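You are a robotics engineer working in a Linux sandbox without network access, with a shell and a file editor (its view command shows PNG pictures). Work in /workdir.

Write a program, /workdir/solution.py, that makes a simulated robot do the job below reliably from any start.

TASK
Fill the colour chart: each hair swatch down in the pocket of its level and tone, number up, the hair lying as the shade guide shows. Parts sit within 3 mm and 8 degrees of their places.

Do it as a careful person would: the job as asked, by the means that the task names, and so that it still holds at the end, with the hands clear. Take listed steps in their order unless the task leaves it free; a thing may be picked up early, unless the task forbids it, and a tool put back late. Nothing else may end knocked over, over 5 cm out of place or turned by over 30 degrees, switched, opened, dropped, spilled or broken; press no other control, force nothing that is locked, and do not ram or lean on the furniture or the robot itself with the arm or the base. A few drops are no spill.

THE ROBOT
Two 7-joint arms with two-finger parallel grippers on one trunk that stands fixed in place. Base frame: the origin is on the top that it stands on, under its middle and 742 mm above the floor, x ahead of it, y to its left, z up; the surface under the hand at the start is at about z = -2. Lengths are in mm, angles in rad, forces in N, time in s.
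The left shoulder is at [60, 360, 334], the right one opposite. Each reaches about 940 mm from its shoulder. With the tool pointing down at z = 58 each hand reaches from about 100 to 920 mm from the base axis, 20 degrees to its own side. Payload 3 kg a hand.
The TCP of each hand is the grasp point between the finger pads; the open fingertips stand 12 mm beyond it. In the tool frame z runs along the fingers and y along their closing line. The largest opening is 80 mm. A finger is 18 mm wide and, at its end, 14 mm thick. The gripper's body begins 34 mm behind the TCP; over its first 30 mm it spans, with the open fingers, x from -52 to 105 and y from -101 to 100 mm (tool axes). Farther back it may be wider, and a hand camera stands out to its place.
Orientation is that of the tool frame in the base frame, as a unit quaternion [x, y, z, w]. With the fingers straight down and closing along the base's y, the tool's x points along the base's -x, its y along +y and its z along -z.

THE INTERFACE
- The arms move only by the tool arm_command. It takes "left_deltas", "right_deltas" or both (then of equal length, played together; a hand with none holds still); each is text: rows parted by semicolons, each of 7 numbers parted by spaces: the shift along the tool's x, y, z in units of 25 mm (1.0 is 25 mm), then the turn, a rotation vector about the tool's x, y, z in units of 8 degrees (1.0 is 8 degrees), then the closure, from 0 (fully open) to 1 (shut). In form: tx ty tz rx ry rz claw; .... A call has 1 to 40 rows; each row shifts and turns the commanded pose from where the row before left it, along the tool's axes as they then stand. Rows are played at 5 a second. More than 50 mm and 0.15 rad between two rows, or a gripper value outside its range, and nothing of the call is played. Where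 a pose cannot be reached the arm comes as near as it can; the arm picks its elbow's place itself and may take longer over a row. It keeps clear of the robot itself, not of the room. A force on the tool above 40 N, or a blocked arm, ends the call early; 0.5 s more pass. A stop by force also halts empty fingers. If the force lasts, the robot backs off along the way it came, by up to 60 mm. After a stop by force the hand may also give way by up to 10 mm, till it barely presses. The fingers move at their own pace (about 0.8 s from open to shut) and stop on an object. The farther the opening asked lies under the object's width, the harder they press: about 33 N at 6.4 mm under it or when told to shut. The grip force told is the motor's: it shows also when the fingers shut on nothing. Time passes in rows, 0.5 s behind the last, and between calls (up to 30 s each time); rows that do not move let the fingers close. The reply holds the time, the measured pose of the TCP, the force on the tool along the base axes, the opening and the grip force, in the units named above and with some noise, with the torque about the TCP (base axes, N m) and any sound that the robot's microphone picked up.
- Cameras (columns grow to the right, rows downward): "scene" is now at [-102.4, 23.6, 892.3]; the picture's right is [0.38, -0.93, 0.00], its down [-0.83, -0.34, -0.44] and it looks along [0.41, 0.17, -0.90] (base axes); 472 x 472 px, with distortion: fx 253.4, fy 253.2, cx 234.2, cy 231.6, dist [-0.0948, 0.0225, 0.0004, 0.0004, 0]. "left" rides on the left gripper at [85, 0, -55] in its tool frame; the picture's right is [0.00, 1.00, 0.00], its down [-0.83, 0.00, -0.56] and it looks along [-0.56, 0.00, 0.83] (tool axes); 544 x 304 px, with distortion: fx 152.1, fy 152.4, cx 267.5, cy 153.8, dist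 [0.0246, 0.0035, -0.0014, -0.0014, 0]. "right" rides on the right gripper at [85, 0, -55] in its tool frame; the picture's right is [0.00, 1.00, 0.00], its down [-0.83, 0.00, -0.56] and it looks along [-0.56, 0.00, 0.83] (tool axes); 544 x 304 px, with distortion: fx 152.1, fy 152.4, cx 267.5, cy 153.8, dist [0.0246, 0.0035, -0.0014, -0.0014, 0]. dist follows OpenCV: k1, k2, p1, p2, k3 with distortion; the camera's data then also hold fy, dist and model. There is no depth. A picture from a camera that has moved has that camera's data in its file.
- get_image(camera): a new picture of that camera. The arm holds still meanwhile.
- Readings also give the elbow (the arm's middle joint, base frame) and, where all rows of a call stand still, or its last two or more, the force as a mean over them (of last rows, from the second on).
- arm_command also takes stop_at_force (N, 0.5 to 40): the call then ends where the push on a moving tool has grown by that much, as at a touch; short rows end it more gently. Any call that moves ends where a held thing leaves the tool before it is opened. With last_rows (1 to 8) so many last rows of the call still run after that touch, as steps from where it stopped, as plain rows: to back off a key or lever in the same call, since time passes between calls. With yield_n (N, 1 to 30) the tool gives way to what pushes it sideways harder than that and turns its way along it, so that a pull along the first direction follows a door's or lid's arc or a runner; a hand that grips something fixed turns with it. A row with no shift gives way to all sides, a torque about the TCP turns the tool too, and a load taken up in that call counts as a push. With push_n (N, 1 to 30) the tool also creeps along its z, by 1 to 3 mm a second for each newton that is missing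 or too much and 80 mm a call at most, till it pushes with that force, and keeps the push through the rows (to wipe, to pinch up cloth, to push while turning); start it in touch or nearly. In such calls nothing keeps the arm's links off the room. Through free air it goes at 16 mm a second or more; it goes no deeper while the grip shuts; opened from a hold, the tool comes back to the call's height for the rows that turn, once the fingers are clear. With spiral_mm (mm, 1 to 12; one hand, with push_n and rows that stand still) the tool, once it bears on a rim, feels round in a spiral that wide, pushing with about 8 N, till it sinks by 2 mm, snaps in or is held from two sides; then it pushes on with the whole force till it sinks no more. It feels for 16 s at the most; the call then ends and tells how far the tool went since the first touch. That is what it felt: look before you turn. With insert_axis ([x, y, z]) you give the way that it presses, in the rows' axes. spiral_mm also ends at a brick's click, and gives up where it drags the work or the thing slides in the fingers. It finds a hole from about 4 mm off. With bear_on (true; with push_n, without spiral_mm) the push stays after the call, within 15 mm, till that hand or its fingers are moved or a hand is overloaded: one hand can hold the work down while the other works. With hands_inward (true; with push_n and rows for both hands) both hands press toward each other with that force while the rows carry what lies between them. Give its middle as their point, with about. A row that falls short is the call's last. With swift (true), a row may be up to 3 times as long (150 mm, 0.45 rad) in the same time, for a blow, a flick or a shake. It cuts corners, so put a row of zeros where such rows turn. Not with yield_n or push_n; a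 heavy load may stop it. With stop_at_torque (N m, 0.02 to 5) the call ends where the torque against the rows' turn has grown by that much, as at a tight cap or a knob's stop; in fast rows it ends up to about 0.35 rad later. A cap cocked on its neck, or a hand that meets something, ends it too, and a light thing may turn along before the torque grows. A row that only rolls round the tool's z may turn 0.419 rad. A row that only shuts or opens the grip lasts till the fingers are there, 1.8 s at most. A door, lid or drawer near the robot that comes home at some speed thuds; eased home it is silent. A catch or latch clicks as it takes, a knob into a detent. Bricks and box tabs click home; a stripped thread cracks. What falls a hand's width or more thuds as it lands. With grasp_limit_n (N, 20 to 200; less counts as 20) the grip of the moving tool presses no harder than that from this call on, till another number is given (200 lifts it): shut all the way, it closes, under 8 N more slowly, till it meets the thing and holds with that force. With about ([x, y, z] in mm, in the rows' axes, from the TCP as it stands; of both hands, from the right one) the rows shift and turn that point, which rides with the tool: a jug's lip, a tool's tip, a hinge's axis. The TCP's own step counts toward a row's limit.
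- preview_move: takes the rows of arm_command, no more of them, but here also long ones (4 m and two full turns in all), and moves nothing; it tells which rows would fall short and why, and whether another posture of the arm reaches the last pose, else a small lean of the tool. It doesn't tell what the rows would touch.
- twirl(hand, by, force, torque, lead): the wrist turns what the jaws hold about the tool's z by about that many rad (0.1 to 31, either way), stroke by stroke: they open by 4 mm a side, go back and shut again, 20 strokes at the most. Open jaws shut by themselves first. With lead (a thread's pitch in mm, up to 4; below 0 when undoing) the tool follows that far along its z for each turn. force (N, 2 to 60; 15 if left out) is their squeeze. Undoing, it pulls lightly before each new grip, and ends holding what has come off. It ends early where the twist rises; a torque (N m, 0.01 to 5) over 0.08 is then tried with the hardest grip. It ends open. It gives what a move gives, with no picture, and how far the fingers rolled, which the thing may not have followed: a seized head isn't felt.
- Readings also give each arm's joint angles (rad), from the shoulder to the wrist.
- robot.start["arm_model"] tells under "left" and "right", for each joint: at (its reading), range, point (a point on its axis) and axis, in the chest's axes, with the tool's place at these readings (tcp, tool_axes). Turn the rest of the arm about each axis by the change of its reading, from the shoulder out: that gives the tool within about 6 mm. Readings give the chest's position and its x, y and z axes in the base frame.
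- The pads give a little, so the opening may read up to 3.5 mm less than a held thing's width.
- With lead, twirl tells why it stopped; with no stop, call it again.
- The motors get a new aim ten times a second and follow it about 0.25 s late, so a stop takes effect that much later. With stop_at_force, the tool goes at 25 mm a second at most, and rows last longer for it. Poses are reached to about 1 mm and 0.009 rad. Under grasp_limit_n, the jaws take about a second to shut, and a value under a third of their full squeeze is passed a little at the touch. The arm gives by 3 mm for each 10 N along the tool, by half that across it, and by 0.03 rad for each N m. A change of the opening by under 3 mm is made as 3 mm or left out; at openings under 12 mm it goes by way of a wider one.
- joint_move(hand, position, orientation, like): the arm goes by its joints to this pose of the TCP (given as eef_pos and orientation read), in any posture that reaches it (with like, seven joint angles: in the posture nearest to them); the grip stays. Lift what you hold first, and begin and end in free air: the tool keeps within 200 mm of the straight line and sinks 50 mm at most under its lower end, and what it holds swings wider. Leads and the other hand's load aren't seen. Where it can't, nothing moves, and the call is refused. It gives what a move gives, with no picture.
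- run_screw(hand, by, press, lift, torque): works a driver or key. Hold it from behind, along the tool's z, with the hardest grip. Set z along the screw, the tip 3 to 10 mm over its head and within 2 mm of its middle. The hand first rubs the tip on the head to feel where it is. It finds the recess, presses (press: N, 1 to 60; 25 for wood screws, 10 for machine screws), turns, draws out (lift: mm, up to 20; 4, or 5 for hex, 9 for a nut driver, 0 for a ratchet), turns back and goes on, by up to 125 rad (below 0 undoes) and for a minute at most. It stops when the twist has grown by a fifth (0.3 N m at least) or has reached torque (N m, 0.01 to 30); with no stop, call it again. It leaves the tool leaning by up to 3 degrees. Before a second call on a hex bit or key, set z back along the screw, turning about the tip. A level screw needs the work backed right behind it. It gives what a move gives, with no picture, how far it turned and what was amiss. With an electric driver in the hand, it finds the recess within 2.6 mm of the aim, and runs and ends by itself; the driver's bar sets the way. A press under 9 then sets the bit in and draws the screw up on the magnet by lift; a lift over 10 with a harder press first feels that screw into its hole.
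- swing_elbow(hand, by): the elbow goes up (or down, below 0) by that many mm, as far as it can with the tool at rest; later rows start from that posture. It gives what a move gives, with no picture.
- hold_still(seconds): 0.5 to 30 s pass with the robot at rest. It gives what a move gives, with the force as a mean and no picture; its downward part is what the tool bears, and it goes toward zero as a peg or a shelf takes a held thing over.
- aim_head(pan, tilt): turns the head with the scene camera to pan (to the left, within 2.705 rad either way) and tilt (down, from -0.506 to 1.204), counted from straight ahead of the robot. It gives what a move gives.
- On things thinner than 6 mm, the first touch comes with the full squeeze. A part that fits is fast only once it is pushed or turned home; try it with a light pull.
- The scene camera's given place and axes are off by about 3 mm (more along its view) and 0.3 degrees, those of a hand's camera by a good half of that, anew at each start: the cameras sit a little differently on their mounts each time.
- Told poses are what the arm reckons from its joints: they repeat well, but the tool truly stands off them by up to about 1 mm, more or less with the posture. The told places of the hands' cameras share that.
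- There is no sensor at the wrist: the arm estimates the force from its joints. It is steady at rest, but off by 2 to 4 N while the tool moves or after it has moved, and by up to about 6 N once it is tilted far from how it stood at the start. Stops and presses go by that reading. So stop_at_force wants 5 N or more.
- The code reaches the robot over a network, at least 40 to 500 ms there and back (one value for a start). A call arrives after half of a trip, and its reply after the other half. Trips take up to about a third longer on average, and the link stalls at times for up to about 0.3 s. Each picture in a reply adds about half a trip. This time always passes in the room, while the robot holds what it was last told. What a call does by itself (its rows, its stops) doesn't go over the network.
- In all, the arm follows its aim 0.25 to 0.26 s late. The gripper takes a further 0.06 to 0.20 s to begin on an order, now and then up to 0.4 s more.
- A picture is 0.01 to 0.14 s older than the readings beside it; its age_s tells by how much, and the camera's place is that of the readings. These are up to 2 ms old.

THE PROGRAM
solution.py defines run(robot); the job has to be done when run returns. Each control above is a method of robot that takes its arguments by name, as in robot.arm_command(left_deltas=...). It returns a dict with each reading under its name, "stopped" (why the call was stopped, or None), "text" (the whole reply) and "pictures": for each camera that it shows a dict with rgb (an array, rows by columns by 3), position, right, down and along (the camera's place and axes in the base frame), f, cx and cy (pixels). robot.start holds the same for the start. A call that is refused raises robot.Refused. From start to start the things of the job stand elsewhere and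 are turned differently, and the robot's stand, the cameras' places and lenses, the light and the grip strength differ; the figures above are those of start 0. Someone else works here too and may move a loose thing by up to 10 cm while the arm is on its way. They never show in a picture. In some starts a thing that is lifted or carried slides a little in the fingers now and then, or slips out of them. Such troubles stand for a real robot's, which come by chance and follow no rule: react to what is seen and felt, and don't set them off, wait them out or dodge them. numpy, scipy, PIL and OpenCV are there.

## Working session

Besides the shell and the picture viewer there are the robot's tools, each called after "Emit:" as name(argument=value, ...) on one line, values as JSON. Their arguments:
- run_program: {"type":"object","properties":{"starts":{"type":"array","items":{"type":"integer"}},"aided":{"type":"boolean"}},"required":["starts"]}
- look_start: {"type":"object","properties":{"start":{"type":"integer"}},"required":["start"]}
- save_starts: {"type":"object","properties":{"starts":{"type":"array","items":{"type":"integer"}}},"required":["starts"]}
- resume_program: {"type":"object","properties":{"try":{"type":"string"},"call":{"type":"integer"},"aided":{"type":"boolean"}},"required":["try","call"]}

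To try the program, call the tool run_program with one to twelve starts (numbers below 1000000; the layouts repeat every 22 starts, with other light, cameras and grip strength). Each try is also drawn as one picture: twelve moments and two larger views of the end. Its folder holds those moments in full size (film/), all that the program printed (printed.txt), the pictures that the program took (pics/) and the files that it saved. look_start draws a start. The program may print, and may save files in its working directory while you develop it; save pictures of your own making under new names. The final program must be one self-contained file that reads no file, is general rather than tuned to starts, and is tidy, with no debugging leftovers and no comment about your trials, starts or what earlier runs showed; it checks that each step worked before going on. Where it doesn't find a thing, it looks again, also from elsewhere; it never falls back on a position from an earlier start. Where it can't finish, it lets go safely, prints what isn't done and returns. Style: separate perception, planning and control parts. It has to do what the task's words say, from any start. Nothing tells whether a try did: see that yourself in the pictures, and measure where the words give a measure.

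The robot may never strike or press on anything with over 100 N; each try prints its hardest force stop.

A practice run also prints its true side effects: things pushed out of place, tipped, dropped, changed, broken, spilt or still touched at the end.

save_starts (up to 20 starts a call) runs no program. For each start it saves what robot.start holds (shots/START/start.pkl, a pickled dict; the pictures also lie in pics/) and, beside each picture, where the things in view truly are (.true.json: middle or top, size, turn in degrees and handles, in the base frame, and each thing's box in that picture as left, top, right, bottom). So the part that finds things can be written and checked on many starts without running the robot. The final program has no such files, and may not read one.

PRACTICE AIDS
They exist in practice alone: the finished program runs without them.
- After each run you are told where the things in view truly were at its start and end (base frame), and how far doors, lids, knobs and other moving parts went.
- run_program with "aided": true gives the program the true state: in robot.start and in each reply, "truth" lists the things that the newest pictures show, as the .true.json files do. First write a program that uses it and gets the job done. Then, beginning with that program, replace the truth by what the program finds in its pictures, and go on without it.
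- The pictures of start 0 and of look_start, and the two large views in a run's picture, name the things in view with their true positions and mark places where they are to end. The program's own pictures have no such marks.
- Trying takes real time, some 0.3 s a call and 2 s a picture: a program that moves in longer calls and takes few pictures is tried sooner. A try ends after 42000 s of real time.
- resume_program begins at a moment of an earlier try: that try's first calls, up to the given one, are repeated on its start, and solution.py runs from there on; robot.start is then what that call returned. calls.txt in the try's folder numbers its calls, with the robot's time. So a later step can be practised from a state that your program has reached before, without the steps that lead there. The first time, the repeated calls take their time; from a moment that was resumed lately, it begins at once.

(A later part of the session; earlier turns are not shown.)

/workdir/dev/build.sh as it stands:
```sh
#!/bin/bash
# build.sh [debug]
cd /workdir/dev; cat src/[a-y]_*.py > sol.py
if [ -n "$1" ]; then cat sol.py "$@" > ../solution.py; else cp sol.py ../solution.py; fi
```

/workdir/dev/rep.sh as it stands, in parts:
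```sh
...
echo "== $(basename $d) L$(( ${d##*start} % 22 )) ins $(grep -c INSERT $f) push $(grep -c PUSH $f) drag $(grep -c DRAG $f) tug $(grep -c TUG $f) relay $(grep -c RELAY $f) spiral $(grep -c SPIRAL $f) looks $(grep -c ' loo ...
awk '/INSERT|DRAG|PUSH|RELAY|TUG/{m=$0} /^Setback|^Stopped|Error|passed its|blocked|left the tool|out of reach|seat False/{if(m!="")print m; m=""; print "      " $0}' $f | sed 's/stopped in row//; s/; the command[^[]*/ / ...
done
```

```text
                                                                                                                                                                                                                                                                                                                                                                                                                                                                                                                                                                                                                                                                                                                                                                                                                                                                                                                                                                                                                                                                                                                                                                                                                                                                                                                                                                                                                                                                                                                                                                                                                                                                                                                                                                                                                                                                                                                                                                                                  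                                                                                                                                                                                                                                                                                                                                                                                          .

start 2215: the program ran to its end; ended at 991 s after 517 calls; force stops 0; side effects: none; picture: runs/028_start2215/film.png
truly, at the start (base frame, mm): hair swatch middle [521.0, -285.0, 1.0], turned -18.0 degrees; hair swatch middle [55.0, -160.0, 1.0], turned 124.0 degrees; hair swatch middle [323.0, 271.0, 1.0], turned -104.0 degrees; hair swatch middle [259.0, -387.0, 1.0], turned 20.0 degrees; hair swatch middle [473.0, 231.0, 1.0], turned 71.0 degrees; hair swatch middle [435.0, -320.0, 1.0], turned -74.0 degrees; hair swatch middle [277.0, -289.0, 1.0], turned -150.0 degrees; hair swatch middle [534.0, 54.0, 1.0], turned 20.0 degrees; hair swatch middle [189.0, 365.0, 1.0], turned 112.0 degrees; hair swatch middle [342.0, 372.0, 1.0], turned 68.0 degrees; hair swatch middle [448.0, -195.0, 1.0], turned -144.0 degrees; hair swatch middle [107.0, 105.0, 1.0], turned -172.0 degrees; hair swatch middle [369.0, -202.0, 1.0], turned 68.0 degrees; hair swatch middle [541.0, -54.0, 1.0], turned -2.0 degrees; hair swatch middle [158.0, -168.0, 1.0], turned -12.0 degrees; hair swatch middle [127.0, -88.0, 1.0], turned 153.0 degrees
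truly, at the end (base frame, mm): hair swatch middle [468.0, 27.0, 11.0], turned -90.0 degrees; hair swatch middle [468.0, -18.0, 11.0], turned -90.0 degrees; hair swatch middle [468.0, -65.0, 11.0], turned -89.0 degrees; hair swatch middle [468.0, -111.0, 11.0], turned -90.0 degrees; hair swatch middle [399.0, 27.0, 11.0], turned -90.0 degrees; hair swatch middle [398.0, -18.0, 11.0], turned -91.0 degrees; hair swatch middle [399.0, -64.0, 11.0], turned -90.0 degrees; hair swatch middle [399.0, -110.0, 11.0], turned -90.0 degrees; hair swatch middle [330.0, 28.0, 11.0], turned -90.0 degrees; hair swatch middle [330.0, -18.0, 11.0], turned -90.0 degrees; hair swatch middle [330.0, -64.0, 11.0], turned -90.0 degrees; hair swatch middle [329.0, -110.0, 11.0], turned -90.0 degrees; hair swatch middle [261.0, 28.0, 11.0], turned -90.0 degrees; hair swatch middle [260.0, -18.0, 11.0], turned -90.0 degrees; hair swatch middle [261.0, -64.0, 11.0], turned -90.0 degrees; hair swatch middle [261.0, -110.0, 11.0], turned -90.0 degrees
9/1.7/5.1) 3.1s
 976.1 #512 look [281.  28.  11.] 0 
 981.1    read 8.6(0.99/1.7/2.4) 10.6(0.99/1.5/2.7) 6.6(0.99/1.8/2.6) 4.6(0.99/1.9/6.8) 3.1s
All swatches are in their pockets.
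cpu 208 pics 104
                                                                                                                                                                                                                                                                                                                                                                                                                                                                                                                                                                                                                                                                                                                                                                                                                                                                                                                                                                                                                                                                                                                                                                                                                                                                                                                                                                                                                                                                                                                                                                                                                                                                                                                                                                                                                                                                                                                                                                                                                                                                                                                                                                                                                                                                                                                                                                                            .

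start 2216: the program ran to its end; ended at 744 s after 441 calls; force stops 1, the hardest at 40 N; side effects: none; picture: runs/028_start2216/film.png
truly, at the start (base frame, mm): hair swatch middle [500.0, -89.0, 5.0], turned 141.0 degrees; hair swatch middle [397.0, -135.0, 5.0], turned 60.0 degrees; hair swatch middle [301.0, 398.0, 5.0], turned -140.0 degrees; hair swatch middle [189.0, -283.0, 5.0], turned -96.0 degrees; hair swatch middle [415.0, 508.0, 5.0], turned -169.0 degrees; hair swatch middle [208.0, -183.0, 5.0], turned 53.0 degrees; hair swatch middle [465.0, -200.0, 5.0], turned 88.0 degrees; hair swatch middle [557.0, 274.0, 5.0], turned 71.0 degrees; hair swatch middle [370.0, 391.0, 5.0], turned 9.0 degrees; hair swatch middle [146.0, 239.0, 5.0], turned 162.0 degrees; hair swatch middle [325.0, -346.0, 5.0], turned 20.0 degrees; hair swatch middle [311.0, -90.0, 5.0], turned 114.0 degrees; hair swatch middle [471.0, 274.0, 5.0], turned 4.0 degrees; hair swatch middle [167.0, -13.0, 5.0], turned -36.0 degrees; hair swatch middle [371.0, 292.0, 5.0], turned -78.0 degrees; shade guide middle [700.0, 65.0, 129.0], turned -94.0 degrees
truly, at the end (base frame, mm): hair swatch middle [488.0, 130.0, 15.0], turned -94.0 degrees; hair swatch middle [484.0, 84.0, 15.0], turned -94.0 degrees; hair swatch middle [481.0, 39.0, 15.0], turned -94.0 degrees; hair swatch middle [477.0, -8.0, 15.0], turned -94.0 degrees; hair swatch middle [418.0, 135.0, 15.0], turned -95.0 degrees; hair swatch middle [416.0, 89.0, 15.0], turned -94.0 degrees; hair swatch middle [412.0, 44.0, 15.0], turned -94.0 degrees; hair swatch middle [409.0, -2.0, 15.0], turned -95.0 degrees; hair swatch middle [350.0, 140.0, 15.0], turned -94.0 degrees; hair swatch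 middle [347.0, 95.0, 15.0], turned -94.0 degrees; hair swatch middle [343.0, 48.0, 15.0], turned -94.0 degrees; hair swatch middle [339.0, 3.0, 15.0], turned -95.0 degrees; hair swatch middle [281.0, 145.0, 15.0], turned -94.0 degrees; hair swatch middle [278.0, 100.0, 15.0], turned -94.0 degrees; hair swatch middle [274.0, 53.0, 15.0], turned -94.0 degrees; hair swatch middle [270.0, 8.0, 15.0], turned -94.0 degrees
.175 -0.17 
 740.9    posture right [ 367.3 -337.9  448.7] -0.175 -> 0.0 0.0 
 743.0    posture right [ 368.7 -391.5  493.3] -0.089 -> -0.014 0.0 
All swatches are in their pockets.
cpu 130 pics 93
                                                                                                                                                                                                                                                                                                                                                                                                                                                                                                                                                                                                                                                                                                                                                                                                                                                                                                                                                                                                                                                                                                                                                                                                                                                                                                                                                                                                                                                                                                                                                                                                                                                                                                                                                                                                                                                    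                                                                                                                                                                                                                                                                                                                                                                                                                                                                                                                                        .

start 2217: the program ran to its end; ended at 875 s after 433 calls; force stops 0; side effects: none; picture: runs/028_start2217/film.png
truly, at the start (base frame, mm): hair swatch middle [353.0, -209.0, 1.0], turned -172.0 degrees; hair swatch middle [383.0, -314.0, 1.0], turned 5.0 degrees; hair swatch middle [347.0, 173.0, 1.0], turned 97.0 degrees; hair swatch middle [492.0, -6.0, 1.0], turned -167.0 degrees; hair swatch middle [373.0, 369.0, 1.0], turned 156.0 degrees; hair swatch middle [225.0, -322.0, 1.0], turned 116.0 degrees; hair swatch middle [461.0, -218.0, 1.0], turned 105.0 degrees; hair swatch middle [94.0, -137.0, 1.0], turned -107.0 degrees; hair swatch middle [476.0, 169.0, 1.0], turned -83.0 degrees; hair swatch middle [312.0, 249.0, 1.0], turned 142.0 degrees; hair swatch middle [392.0, -452.0, 1.0], turned -16.0 degrees; hair swatch middle [397.0, 265.0, 1.0], turned 122.0 degrees; hair swatch middle [254.0, -250.0, 1.0], turned -3.0 degrees; hair swatch middle [482.0, 279.0, 1.0], turned -6.0 degrees; hair swatch middle [331.0, -407.0, 1.0], turned -17.0 degrees; hair swatch middle [128.0, 223.0, 1.0], turned -61.0 degrees
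truly, at the end (base frame, mm): hair swatch middle [420.0, 17.0, 11.0], turned -89.0 degrees; hair swatch middle [420.0, -29.0, 11.0], turned -89.0 degrees; hair swatch middle [421.0, -75.0, 11.0], turned -89.0 degrees; hair swatch middle [422.0, -121.0, 11.0], turned -89.0 degrees; hair swatch middle [350.0, 15.0, 11.0], turned -89.0 degrees; hair swatch middle [352.0, -30.0, 11.0], turned -89.0 degrees; hair swatch middle [352.0, -76.0, 11.0], turned -89.0 degrees; hair swatch middle [353.0, -123.0, 11.0], turned -89.0 degrees; hair swatch middle [281.0, 14.0, 11.0], turned -89.0 degrees; hair swatch middle [282.0, -32.0, 11.0], turned -89.0 degrees; hair swatch middle [284.0, -78.0, 11.0], turned -89.0 degrees; hair swatch middle [284.0, -124.0, 11.0], turned -89.0 degrees; hair swatch middle [212.0, 12.0, 11.0], turned -88.0 degrees; hair swatch middle [213.0, -34.0, 11.0], turned -89.0 degrees; hair swatch middle [214.0, -80.0, 11.0], turned -89.0 degrees; hair swatch middle [215.0, -126.0, 11.0], turned -88.0 degrees
 -0.154 -0.16 
 870.4    posture left [355.3 317.  421. ] -0.154 -> -0.007 -0.0 
 873.4    posture left [368.  391.8 493.8] -0.131 -> -0.007 -0.0 
All swatches are in their pockets.
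cpu 130 pics 88
                                                                                                                                                                                                                                                                                                                                                                                                                                                                                                                                                                                                                                                                                                                                                                                                                                                                                                                                                                                                                                                                                                                                                                                                                                                                                                                                                                                                                                                                                                                                                                                                                                                                                                                                                                                                                                                                                                                                                                                                                                                                                                                                                                                                                                                                                                                                                                                            .

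start 2218: the program ran to its end; ended at 948 s after 470 calls; force stops 0; side effects: none; picture: runs/028_start2218/film.png
truly, at the start (base frame, mm): hair swatch middle [556.0, -135.0, 4.0], turned -90.0 degrees; hair swatch middle [151.0, -52.0, 4.0], turned -12.0 degrees; hair swatch middle [616.0, 444.0, 4.0], turned 96.0 degrees; hair swatch middle [413.0, -261.0, 4.0], turned 159.0 degrees; hair swatch middle [247.0, -62.0, 4.0], turned 166.0 degrees; hair swatch middle [344.0, -190.0, 4.0], turned 64.0 degrees; hair swatch middle [411.0, 435.0, 4.0], turned 173.0 degrees; hair swatch middle [515.0, 325.0, 4.0], turned -169.0 degrees; hair swatch middle [485.0, 533.0, 4.0], turned -2.0 degrees; hair swatch middle [542.0, -20.0, 4.0], turned 115.0 degrees; hair swatch middle [307.0, 322.0, 4.0], turned 80.0 degrees; hair swatch middle [350.0, -84.0, 4.0], turned -112.0 degrees; hair swatch middle [232.0, 401.0, 4.0], turned 102.0 degrees; hair swatch middle [227.0, -154.0, 4.0], turned 52.0 degrees; hair swatch middle [443.0, 302.0, 4.0], turned -75.0 degrees; shade guide middle [699.0, 149.0, 128.0], turned -90.0 degrees
truly, at the end (base frame, mm): hair swatch middle [476.0, 174.0, 14.0], turned -89.0 degrees; hair swatch middle [477.0, 128.0, 14.0], turned -89.0 degrees; hair swatch middle [478.0, 82.0, 14.0], turned -89.0 degrees; hair swatch middle [479.0, 36.0, 14.0], turned -89.0 degrees; hair swatch middle [407.0, 173.0, 14.0], turned -89.0 degrees; hair swatch middle [408.0, 126.0, 14.0], turned -89.0 degrees; hair swatch middle [409.0, 81.0, 14.0], turned -89.0 degrees; hair swatch middle [409.0, 34.0, 14.0], turned -89.0 degrees; hair swatch middle [338.0, 171.0, 14.0], turned -89.0 degrees; hair swatch middle [339.0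, 125.0, 14.0], turned -89.0 degrees; hair swatch middle [340.0, 79.0, 14.0], turned -89.0 degrees; hair swatch middle [341.0, 34.0, 14.0], turned -90.0 degrees; hair swatch middle [269.0, 170.0, 14.0], turned -89.0 degrees; hair swatch middle [270.0, 125.0, 14.0], turned -90.0 degrees; hair swatch middle [271.0, 79.0, 14.0], turned -89.0 degrees; hair swatch middle [271.0, 32.0, 14.0], turned -89.0 degrees
9/1.4/3.9) 4.5s
 944.8    posture left [367.8 390.5 493.5] -0.26 -> -0.124 -0.13 
 946.2    posture left [367.8 390.5 493.5] -0.124 -> -0.003 0.0 
All swatches are in their pockets.
cpu 138 pics 92
                                                                                                                                                                                                                                                                                                                                                                                                                                                                                                                                                                                                                                                                                                                                                                                                                                                                                                                                                                                                                                                                                                                                                                                                                                                                                                                                                                                                                                                                                                                                                                                                                                                                                                                                                                                                                                                               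                                                                                                                                                                                                                                                                                                                                                                                                                                                                                                                             .

start 2219: the program ran to its end; ended at 1060 s after 585 calls; force stops 0; side effects: none; picture: runs/028_start2219/film.png
truly, at the start (base frame, mm): hair swatch middle [333.0, -97.0, 5.0], turned -10.0 degrees; hair swatch middle [116.0, -162.0, 5.0], turned 139.0 degrees; hair swatch middle [246.0, 475.0, 5.0], turned 170.0 degrees; hair swatch middle [231.0, -178.0, 5.0], turned -7.0 degrees; hair swatch middle [199.0, 275.0, 5.0], turned -42.0 degrees; hair swatch middle [431.0, -231.0, 5.0], turned 154.0 degrees; hair swatch middle [465.0, -147.0, 5.0], turned 177.0 degrees; hair swatch middle [499.0, 444.0, 5.0], turned 136.0 degrees; hair swatch middle [519.0, 264.0, 5.0], turned 26.0 degrees; hair swatch middle [413.0, 484.0, 5.0], turned -10.0 degrees; hair swatch middle [322.0, -251.0, 5.0], turned -45.0 degrees; hair swatch middle [334.0, 413.0, 5.0], turned 117.0 degrees; hair swatch middle [120.0, 74.0, 5.0], turned 163.0 degrees; hair swatch middle [167.0, 190.0, 5.0], turned -63.0 degrees; hair swatch middle [182.0, -286.0, 5.0], turned 52.0 degrees; hair swatch middle [563.0, 169.0, 5.0], turned -172.0 degrees
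truly, at the end (base frame, mm): hair swatch middle [496.0, 95.0, 15.0], turned -105.0 degrees; hair swatch middle [484.0, 50.0, 15.0], turned -105.0 degrees; hair swatch middle [472.0, 6.0, 15.0], turned -105.0 degrees; hair swatch middle [460.0, -39.0, 15.0], turned -104.0 degrees; hair swatch middle [429.0, 111.0, 15.0], turned -105.0 degrees; hair swatch middle [417.0, 67.0, 15.0], turned -106.0 degrees; hair swatch middle [405.0, 23.0, 15.0], turned -105.0 degrees; hair swatch middle [394.0, -22.0, 15.0], turned -105.0 degrees; hair swatch middle [361.0, 129.0, 15.0], turned -105.0 degrees; hair swatch middle [350.0, 85.0, 15.0], turned -105.0 degrees; hair swatch middle [338.0, 40.0, 15.0], turned -105.0 degrees; hair swatch middle [327.0, -4.0, 15.0], turned -105.0 degrees; hair swatch middle [295.0, 146.0, 15.0], turned -105.0 degrees; hair swatch middle [284.0, 103.0, 15.0], turned -105.0 degrees; hair swatch middle [272.0, 58.0, 15.0], turned -105.0 degrees; hair swatch middle [259.0, 13.0, 15.0], turned -105.0 degrees
1.5/1.9) 1.3s
1057.5    posture left [367.2 391.1 494.7] -0.311 -> -0.164 -0.16 
1058.8    posture left [367.2 391.1 494.7] -0.164 -> -0.003 0.0 
All swatches are in their pockets.
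cpu 206 pics 111
                                                                                                                                                                                                                                                                                                                                                                                                                                                                                                                                                                                                                                                                                                                                                                                                                                                                                                                                                                                                                                                                                                                                                                                                                                                                                                                                                                                                                                                                                                                                                                                                                                                                                                                                                                                                                                                                                                                                                                                                                                                                                                                                                                                                                                                                                                                                                                                            .

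start 2220: the program ran to its end; ended at 1263 s after 610 calls; force stops 0; side effects: none; picture: runs/028_start2220/film.png
truly, at the start (base frame, mm): hair swatch middle [485.0, -15.0, 0.0], turned -143.0 degrees; hair swatch middle [411.0, -235.0, 0.0], turned 66.0 degrees; hair swatch middle [62.0, 247.0, 0.0], turned -71.0 degrees; hair swatch middle [157.0, -232.0, 0.0], turned 110.0 degrees; hair swatch middle [216.0, 143.0, 0.0], turned -20.0 degrees; hair swatch middle [349.0, -376.0, 0.0], turned 83.0 degrees; hair swatch middle [489.0, -460.0, 0.0], turned 163.0 degrees; hair swatch middle [378.0, 205.0, 0.0], turned -175.0 degrees; hair swatch middle [209.0, 319.0, 0.0], turned 78.0 degrees; hair swatch middle [143.0, 246.0, 0.0], turned 127.0 degrees; hair swatch middle [362.0, -302.0, 0.0], turned 97.0 degrees; hair swatch middle [92.0, 71.0, 0.0], turned -63.0 degrees; hair swatch middle [308.0, -443.0, 0.0], turned -81.0 degrees; hair swatch middle [358.0, 328.0, 0.0], turned 118.0 degrees; hair swatch middle [506.0, -221.0, 0.0], turned 107.0 degrees; hair swatch middle [430.0, 137.0, 0.0], turned 81.0 degrees
truly, at the end (base frame, mm): hair swatch middle [414.0, 19.0, 10.0], turned -80.0 degrees; hair swatch middle [422.0, -26.0, 10.0], turned -80.0 degrees; hair swatch middle [430.0, -71.0, 10.0], turned -80.0 degrees; hair swatch middle [438.0, -117.0, 10.0], turned -80.0 degrees; hair swatch middle [346.0, 6.0, 10.0], turned -80.0 degrees; hair swatch middle [354.0, -38.0, 10.0], turned -80.0 degrees; hair swatch middle [361.0, -83.0, 10.0], turned -81.0 degrees; hair swatch middle [370.0, -129.0, 10.0], turned -80.0 degrees; hair swatch middle [277.0, -6.0, 10.0], turned -80.0 degrees; hair swatch middle [286.0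, -50.0, 10.0], turned -80.0 degrees; hair swatch middle [294.0, -96.0, 10.0], turned -80.0 degrees; hair swatch middle [301.0, -141.0, 10.0], turned -80.0 degrees; hair swatch middle [210.0, -17.0, 10.0], turned -80.0 degrees; hair swatch middle [217.0, -62.0, 10.0], turned -80.0 degrees; hair swatch middle [226.0, -108.0, 10.0], turned -80.0 degrees; hair swatch middle [233.0, -153.0, 10.0], turned -80.0 degrees
 0.0 
1260.5    posture right [ 367.6 -392.7  492.4] -0.209 -> -0.106 -0.1 
1261.9    posture right [ 367.6 -392.7  492.4] -0.106 -> -0.014 -0.0 
All swatches are in their pockets.
cpu 195 pics 118
                                                                                                                                                                                                                                                                                                                                                                                                                                                                                                                                                                                                                                                                                                                                                                                                                                                                                                                                                                                                                                                                                                                                                                                                                                                                                                                                                                                                                                                                                                                                                                                                                                                                                                                                                                                                                                                        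                                                                                                                                                                                                                                                                                                                                                                                                                                                                                                                                    .

start 2221: the program ran to its end; ended at 769 s after 462 calls; force stops 0; side effects: none; picture: runs/028_start2221/film.png
truly, at the start (base frame, mm): hair swatch middle [230.0, -222.0, 0.0], turned -147.0 degrees; hair swatch middle [342.0, -266.0, 0.0], turned 12.0 degrees; hair swatch middle [264.0, 273.0, 0.0], turned 75.0 degrees; hair swatch middle [436.0, -282.0, 0.0], turned 112.0 degrees; hair swatch middle [362.0, 355.0, 0.0], turned 51.0 degrees; hair swatch middle [322.0, -195.0, 0.0], turned 142.0 degrees; hair swatch middle [457.0, -405.0, 0.0], turned -80.0 degrees; hair swatch middle [345.0, 181.0, 0.0], turned -143.0 degrees; hair swatch middle [221.0, 193.0, 0.0], turned -163.0 degrees; hair swatch middle [517.0, 159.0, 0.0], turned -107.0 degrees; hair swatch middle [534.0, -366.0, 0.0], turned -20.0 degrees; hair swatch middle [128.0, 256.0, 0.0], turned -69.0 degrees; hair swatch middle [365.0, -372.0, 0.0], turned 66.0 degrees; hair swatch middle [385.0, 267.0, 0.0], turned -119.0 degrees; hair swatch middle [398.0, -196.0, 0.0], turned -51.0 degrees; hair swatch middle [116.0, 37.0, 0.0], turned -114.0 degrees
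truly, at the end (base frame, mm): hair swatch middle [475.0, 46.0, 10.0], turned -79.0 degrees; hair swatch middle [483.0, 1.0, 10.0], turned -79.0 degrees; hair swatch middle [492.0, -44.0, 10.0], turned -79.0 degrees; hair swatch middle [500.0, -89.0, 10.0], turned -79.0 degrees; hair swatch middle [407.0, 33.0, 10.0], turned -79.0 degrees; hair swatch middle [415.0, -12.0, 10.0], turned -79.0 degrees; hair swatch middle [424.0, -57.0, 10.0], turned -79.0 degrees; hair swatch middle [434.0, -103.0, 10.0], turned -79.0 degrees; hair swatch middle [338.0, 19.0, 10.0], turned -79.0 degrees; hair swatch middle [347.0, -25.0, 10.0], turned -80.0 degrees; hair swatch middle [357.0, -70.0, 10.0], turned -79.0 degrees; hair swatch middle [366.0, -116.0, 10.0], turned -79.0 degrees; hair swatch middle [271.0, 7.0, 10.0], turned -79.0 degrees; hair swatch middle [280.0, -38.0, 10.0], turned -79.0 degrees; hair swatch middle [288.0, -84.0, 10.0], turned -79.0 degrees; hair swatch middle [297.0, -130.0, 10.0], turned -79.0 degrees
9) 7.9s
 766.2    posture right [ 369.8 -390.5  495.2] -0.229 -> -0.11 -0.11 
 767.4    posture right [ 369.8 -390.5  495.2] -0.11 -> -0.005 0.0 
All swatches are in their pockets.
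cpu 109 pics 101
                                                                                                                                                                                                                                                                                                                                                                                                                                                                                                                                                                                                                                                                                                                                                                                                                                                                                                                                                                                                                                                                                                                                                                                                                                                                                                                                                                                                                                                                                                                                                                                                                                                                                                                                                                                                                                                                                                                                                                                                                                                                                                                                                                                                                                                                                                                                                                                            .

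start 2226: the program ran to its end; ended at 790 s after 457 calls; force stops 0; side effects: none; picture: runs/028_start2226/film.png
truly, at the start (base frame, mm): hair swatch middle [519.0, -273.0, 5.0], turned 116.0 degrees; hair swatch middle [444.0, -196.0, 5.0], turned -47.0 degrees; hair swatch middle [401.0, 339.0, 5.0], turned 28.0 degrees; hair swatch middle [339.0, -255.0, 5.0], turned -1.0 degrees; hair swatch middle [439.0, 241.0, 5.0], turned 58.0 degrees; hair swatch middle [415.0, -291.0, 5.0], turned 32.0 degrees; hair swatch middle [145.0, -14.0, 5.0], turned 63.0 degrees; hair swatch middle [169.0, 113.0, 5.0], turned 19.0 degrees; hair swatch middle [260.0, 292.0, 5.0], turned -52.0 degrees; hair swatch middle [552.0, 148.0, 5.0], turned 84.0 degrees; hair swatch middle [151.0, -93.0, 5.0], turned -55.0 degrees; hair swatch middle [524.0, 234.0, 5.0], turned -66.0 degrees; hair swatch middle [235.0, -221.0, 5.0], turned 145.0 degrees; hair swatch middle [254.0, 168.0, 5.0], turned -128.0 degrees; hair swatch middle [297.0, -416.0, 5.0], turned -166.0 degrees; hair swatch middle [588.0, 299.0, 5.0], turned 72.0 degrees
truly, at the end (base frame, mm): hair swatch middle [483.0, 41.0, 15.0], turned -91.0 degrees; hair swatch middle [482.0, -4.0, 15.0], turned -91.0 degrees; hair swatch middle [480.0, -50.0, 15.0], turned -91.0 degrees; hair swatch middle [479.0, -96.0, 15.0], turned -91.0 degrees; hair swatch middle [413.0, 43.0, 15.0], turned -91.0 degrees; hair swatch middle [412.0, -2.0, 15.0], turned -92.0 degrees; hair swatch middle [412.0, -48.0, 15.0], turned -91.0 degrees; hair swatch middle [410.0, -94.0, 15.0], turned -92.0 degrees; hair swatch middle [344.0, 45.0, 15.0], turned -91.0 degrees; hair swatch middle [343.0, 0.0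, 15.0], turned -92.0 degrees; hair swatch middle [342.0, -46.0, 15.0], turned -91.0 degrees; hair swatch middle [341.0, -93.0, 15.0], turned -91.0 degrees; hair swatch middle [276.0, 48.0, 15.0], turned -92.0 degrees; hair swatch middle [275.0, 1.0, 15.0], turned -91.0 degrees; hair swatch middle [273.0, -45.0, 15.0], turned -91.0 degrees; hair swatch middle [272.0, -91.0, 15.0], turned -92.0 degrees
 -0.005 -0.01 
 787.1    posture left [365.5 393.6 491.5] -0.337 -> -0.169 -0.17 
 788.4    posture left [365.5 393.6 491.5] -0.169 -> -0.009 0.0 
All swatches are in their pockets.
cpu 128 pics 95
                                                                                                                                                                                                                                                                                                                                                                                                                                                                                                                                                                                                                                                                                                                                                                                                                                                                                                                                                                                                                                                                                                                                                                                                                                                                                                                                                                                                                                                                                                                                                                                                                                                                                                                                                                                                                                                                     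                                                                                                                                                                                                                                                                                                                                                                                                                                                                                                                       .

start 2233: the program ran to its end; ended at 1179 s after 560 calls; force stops 0; side effects: none; picture: runs/028_start2233/film.png
truly, at the start (base frame, mm): hair swatch middle [308.0, -287.0, 3.0], turned 91.0 degrees; hair swatch middle [371.0, -430.0, 3.0], turned -38.0 degrees; hair swatch middle [315.0, 124.0, 3.0], turned -55.0 degrees; hair swatch middle [367.0, -345.0, 3.0], turned -18.0 degrees; hair swatch middle [160.0, 210.0, 3.0], turned 113.0 degrees; hair swatch middle [449.0, -330.0, 3.0], turned -30.0 degrees; hair swatch middle [211.0, -265.0, 3.0], turned 9.0 degrees; hair swatch middle [433.0, 108.0, 3.0], turned 48.0 degrees; hair swatch middle [519.0, 123.0, 3.0], turned -35.0 degrees; hair swatch middle [132.0, 106.0, 3.0], turned 8.0 degrees; hair swatch middle [79.0, -108.0, 3.0], turned 131.0 degrees; hair swatch middle [368.0, 224.0, 3.0], turned -164.0 degrees; hair swatch middle [201.0, -183.0, 3.0], turned 21.0 degrees; hair swatch middle [562.0, 202.0, 3.0], turned 99.0 degrees; hair swatch middle [476.0, 213.0, 3.0], turned 165.0 degrees; shade guide middle [611.0, -84.0, 126.0], turned -106.0 degrees
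truly, at the end (base frame, mm): hair swatch middle [438.0, -30.0, 13.0], turned -104.0 degrees; hair swatch middle [427.0, -73.0, 13.0], turned -105.0 degrees; hair swatch middle [416.0, -119.0, 13.0], turned -105.0 degrees; hair swatch middle [403.0, -162.0, 13.0], turned -105.0 degrees; hair swatch middle [372.0, -13.0, 13.0], turned -104.0 degrees; hair swatch middle [361.0, -56.0, 13.0], turned -105.0 degrees; hair swatch middle [349.0, -102.0, 13.0], turned -104.0 degrees; hair swatch middle [337.0, -145.0, 13.0], turned -105.0 degrees; hair swatch middle [305.0, 5.0, 13.0], turned -105.0 degrees; hair swatch middle [293.0, -39.0, 13.0], turned -105.0 degrees; hair swatch middle [282.0, -84.0, 13.0], turned -105.0 degrees; hair swatch middle [270.0, -128.0, 13.0], turned -105.0 degrees; hair swatch middle [238.0, 23.0, 13.0], turned -105.0 degrees; hair swatch middle [227.0, -22.0, 13.0], turned -105.0 degrees; hair swatch middle [215.0, -66.0, 13.0], turned -105.0 degrees; hair swatch middle [203.0, -111.0, 13.0], turned -104.0 degrees
 -0.171 -0.19 
1173.6    posture left [351.8 284.7 406.8] -0.171 -> 0.009 -0.0 
1177.1    posture left [368.3 392.2 494.6] -0.168 -> -0.007 -0.0 
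All swatches are in their pockets.
cpu 176 pics 105
                                                                                                                                                                                                                                                                                                                                                                                                                                                                                                                                                                                                                                                                                                                                                                                                                                                                                                                                                                                                                                                                                                                                                                                                                                                                                                                                                                                                                                                                                                                                                                                                                                                                                                                                                                                                                                                                                                                                                                                                                                                                                                                                                                                                                                                                                                                                                                                            .
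```

```bash
cd /workdir/dev; ./build.sh; cp -r src src_v6; cd ../runs; for d in 028_*; do echo "== $d $(grep -c 'left the tool' $d/printed.txt)"; grep -hE 'Setback|Stopped|Error' $d/printed.txt | sort | uniq -c; done; for s in 2213 2216; do grep -B5 -A4 'passed its' 028_start$s/printed.txt | sed 's/  */ /g; s/stopped in row//; s/; the command[^[]*/ /' | cut -c1-200; echo; done
```

```text
== 028_start2212 0
== 028_start2213 1
      1 Setback: swatch 10.3 isn't as it was thought to be.
      1 Setback: the arm was stopped on its way.
== 028_start2214 3
      1 Setback: swatch 10.4 isn't as it was thought to be.
      3 Setback: the arm was stopped on its way.
== 028_start2215 0
== 028_start2216 0
== 028_start2217 0
== 028_start2218 0
== 028_start2219 2
      3 Setback: the arm was stopped on its way.
      2 Setback: there is no clear way.
== 028_start2220 0
      1 Setback: swatch 6.3 isn't where it was thought to be.
      3 Setback: there is no clear way.
== 028_start2221 1
      1 Setback: swatch 4.4 has slipped.
      1 Setback: swatch 6.4 isn't where it was thought to be.
== 028_start2226 2
      2 Setback: the arm was stopped on its way.
== 028_start2233 1
      1 Setback: swatch 4.1 isn't where it was thought to be.
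      1 Setback: the arm was stopped on its way.
 284.1 read 10.6(0.99/1.7/3.5) 3.3s
 286.7 read 10.6(0.99/1.2/1.2) 0.7s
 291.8 grip 19.4
 298.6 held [-0.09 1.42 -0.38] [ 2.89 -0.23 -0.82] [0.92] [0.94] 
 298.6 pocket [ 0.25 -0.59 0.93]
 303.4 STOP #218  7 (right hand): the force on the tool passed its limit at 40 N (the readings are from after the stop) [311.1, -184.6, 24.0] [-0.3, 1.5, 0.0] 19.4
 305.4 seat True [-0.55 0.12 0.11] F [-0.3 1.5 0. ] 19.4
 308.0 read 10.6(0.99/1.3/1.7) 1.8s
 308.0 #221 INSERT 8.3 left cost 0.0 [ 337.3 -298.6 -6.1] -132.0 h-90 p0 
 318.7 read 10.1(0.98/1.6/2.9) 8.3(0.98/3.1/3.7) 3.9s

 177.1 read 6.3(0.97/1.5/1.6) 0.2s
 182.4 grip 19.4
 191.3 held [-0.57 -1.65 1.86] [-0.45 0.24 0.17] [0.26] [0.96] ('SLID', array([-0. , -1.6 , 1.83]), array([-0.42, 0. , -0. ]))
 191.3 pocket [-0.23 -1.32 -0.22]
 194.0 STOP #113  6 (left hand): the force on the tool changed by as much as was asked [436.3, 87.6, 26.3] [-1.4, -1.5, 1.0] 19.4
 195.8 STOP #114  2 (left hand): the force on the tool passed its limit at 40 N (the readings are from after the stop) [436.2, 88.0, 23.2] [-1.7, -0.7, 1.6] 19.4
 195.8 SPIRAL ['uch: [-0.2, 0.3, -3.0]']
 201.1 seat True [-0.02 0.22 -0.57] F [-1.7 -0.7 1.6] 19.4
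 203.3 read 6.3(0.97/1.5/1.8) 0.2s
 203.3 #117 INSERT 8.3 left cost 0.0 [ 445.5 -198.7 -4. ] 88.2 h-90 p0 
```

```bash
cd /workdir/runs; cat 028_*/printed.txt | grep STOP | sed 's/.*STOP #[0-9]* //; s/stopped in row [0-9]* ([a-z]* hand): //; s/;.*//; s/\[.*//; s/[0-9.]\+/N/g' | sort | uniq -c | sort -rn | cut -c1-160; grep -B2 'Setback' 028_start2219/printed.txt | sed 's/  */ /g; s/stopped in row//; s/; the command[^[]*/ /' | cut -c1-220; grep -h posture 028_*/printed.txt | grep -i stop | head -5;  cat 028_*/printed.txt | grep -oE 'INSERT|RELAY|TUG|PUSH|DRAG|seat True|seat False|SHAPE|SLID|SPIRAL' | sort | uniq -c | tr '\n' ' '
```

```text
    159 the force on the tool changed by as much as was asked
     50 it sank and bears again, or is held from two sides
     10 the held thing left the tool
      2 the force on the tool passed its limit at N N (the readings are from after the stop)
      1 out of reach, approached as far as the arm can: row N (row N: the arm would meet the robot's body
 269.6 grip 19.4
 271.1 STOP #170  14 (left hand): the held thing left the tool [489.5, 67.1, 57.4] [1.3, -1.3, 1.4] 0.0
Setback: the arm was stopped on its way.
--
 446.7 PREVIEW right hand would fall short: row 24, 25 (row 24: the arm would meet the robot's body; short by 5.0 mm and 0.0 rad; no clear posture reaches the last pose from here; it do ... d; no clear posture reaches th
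 446.7 PREVIEW right hand would fall short: row 24, 25 (row 24: the arm would meet the robot's body; short by 7.0 mm and 0.0 rad; no clear posture reaches the last pose from here; it do ... d; no clear posture reaches th
Setback: there is no clear way.
--
 472.9 STOP #285 out of reach, approached as far as the arm can: row 1 (row 1: the arm would meet the robot's body; short by 2.0 mm and 0.052 rad)
 [186.0, 198.5, 58.2] [-1.3, -0.6, -1.2] 32.5
Setback: the arm was stopped on its way.
--
 659.2 PREVIEW right hand would fall short: row 24, 25 (row 24: the arm would meet the robot's body; short by 6.0 mm and 0.0 rad; no clear posture reaches the last pose from here; it do ... d; no clear posture reaches th
 659.2 PREVIEW right hand would fall short: row 24, 25 (row 24: the arm would meet the robot's body; short by 6.0 mm and 0.0 rad; no clear posture reaches the last pose from here; it do ... d; no clear posture reaches th
Setback: there is no clear way.
--
 703.2 posture right [184.4 199.1 65.1] 0.227 -> 0.035 0.0 
 704.4 STOP #388  9 (right hand): the held thing left the tool [171.7, 178.7, 65.6] [1.8, 1.2, 0.9] 0.0
Setback: the arm was stopped on its way.
      2 DRAG     208 INSERT       4 PUSH      49 RELAY       3 SHAPE      34 SLID      56 SPIRAL       6 TUG       4 seat False     192 seat True 
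```

```bash
cd /workdir/dev; ./build.sh; python3 lint.py; md5sum ../solution.py; grep -n '#' ../solution.py | grep -v -- '-----' | cut -c1-160; grep -nE 'open\(|pickle|truth|np\.load|imread|imwrite|print\(' ../solution.py
```

```text
unused def run
long lines 0 of 2240
1f81558288599d29b4b688e645687d68  ../solution.py
28:# Geometry
41:# Elliptic sections of the hair: y, height of the middle, half width and half thickness.
232:# Perception
235:# Bold digits in thousandths of the font size: lines (x0, y0, x1, y1, pen) and
236:# elliptic arcs (x, y, x radius, y radius, from degrees, to degrees, pen).
941:# Planning
1693:# Control
1856:# The job
1878:    # Getting about
1916:    # Looking
2046:    # Handling
2134:        # Swatches whose numbers don't show share one count, which begins anew with each filled pocket.
2196:    # The whole
2238:        except Exception as trouble:  # Whatever happens, the hand still lets go and clears away.
2218:                print(f"Setback: {setback}.")
2239:            print(f"Stopped: {trouble!r}.")
2240:    print(f"Not in their pockets: {', '.join(job.undone())}." if job.undone() else "All swatches are in their pockets.")
```

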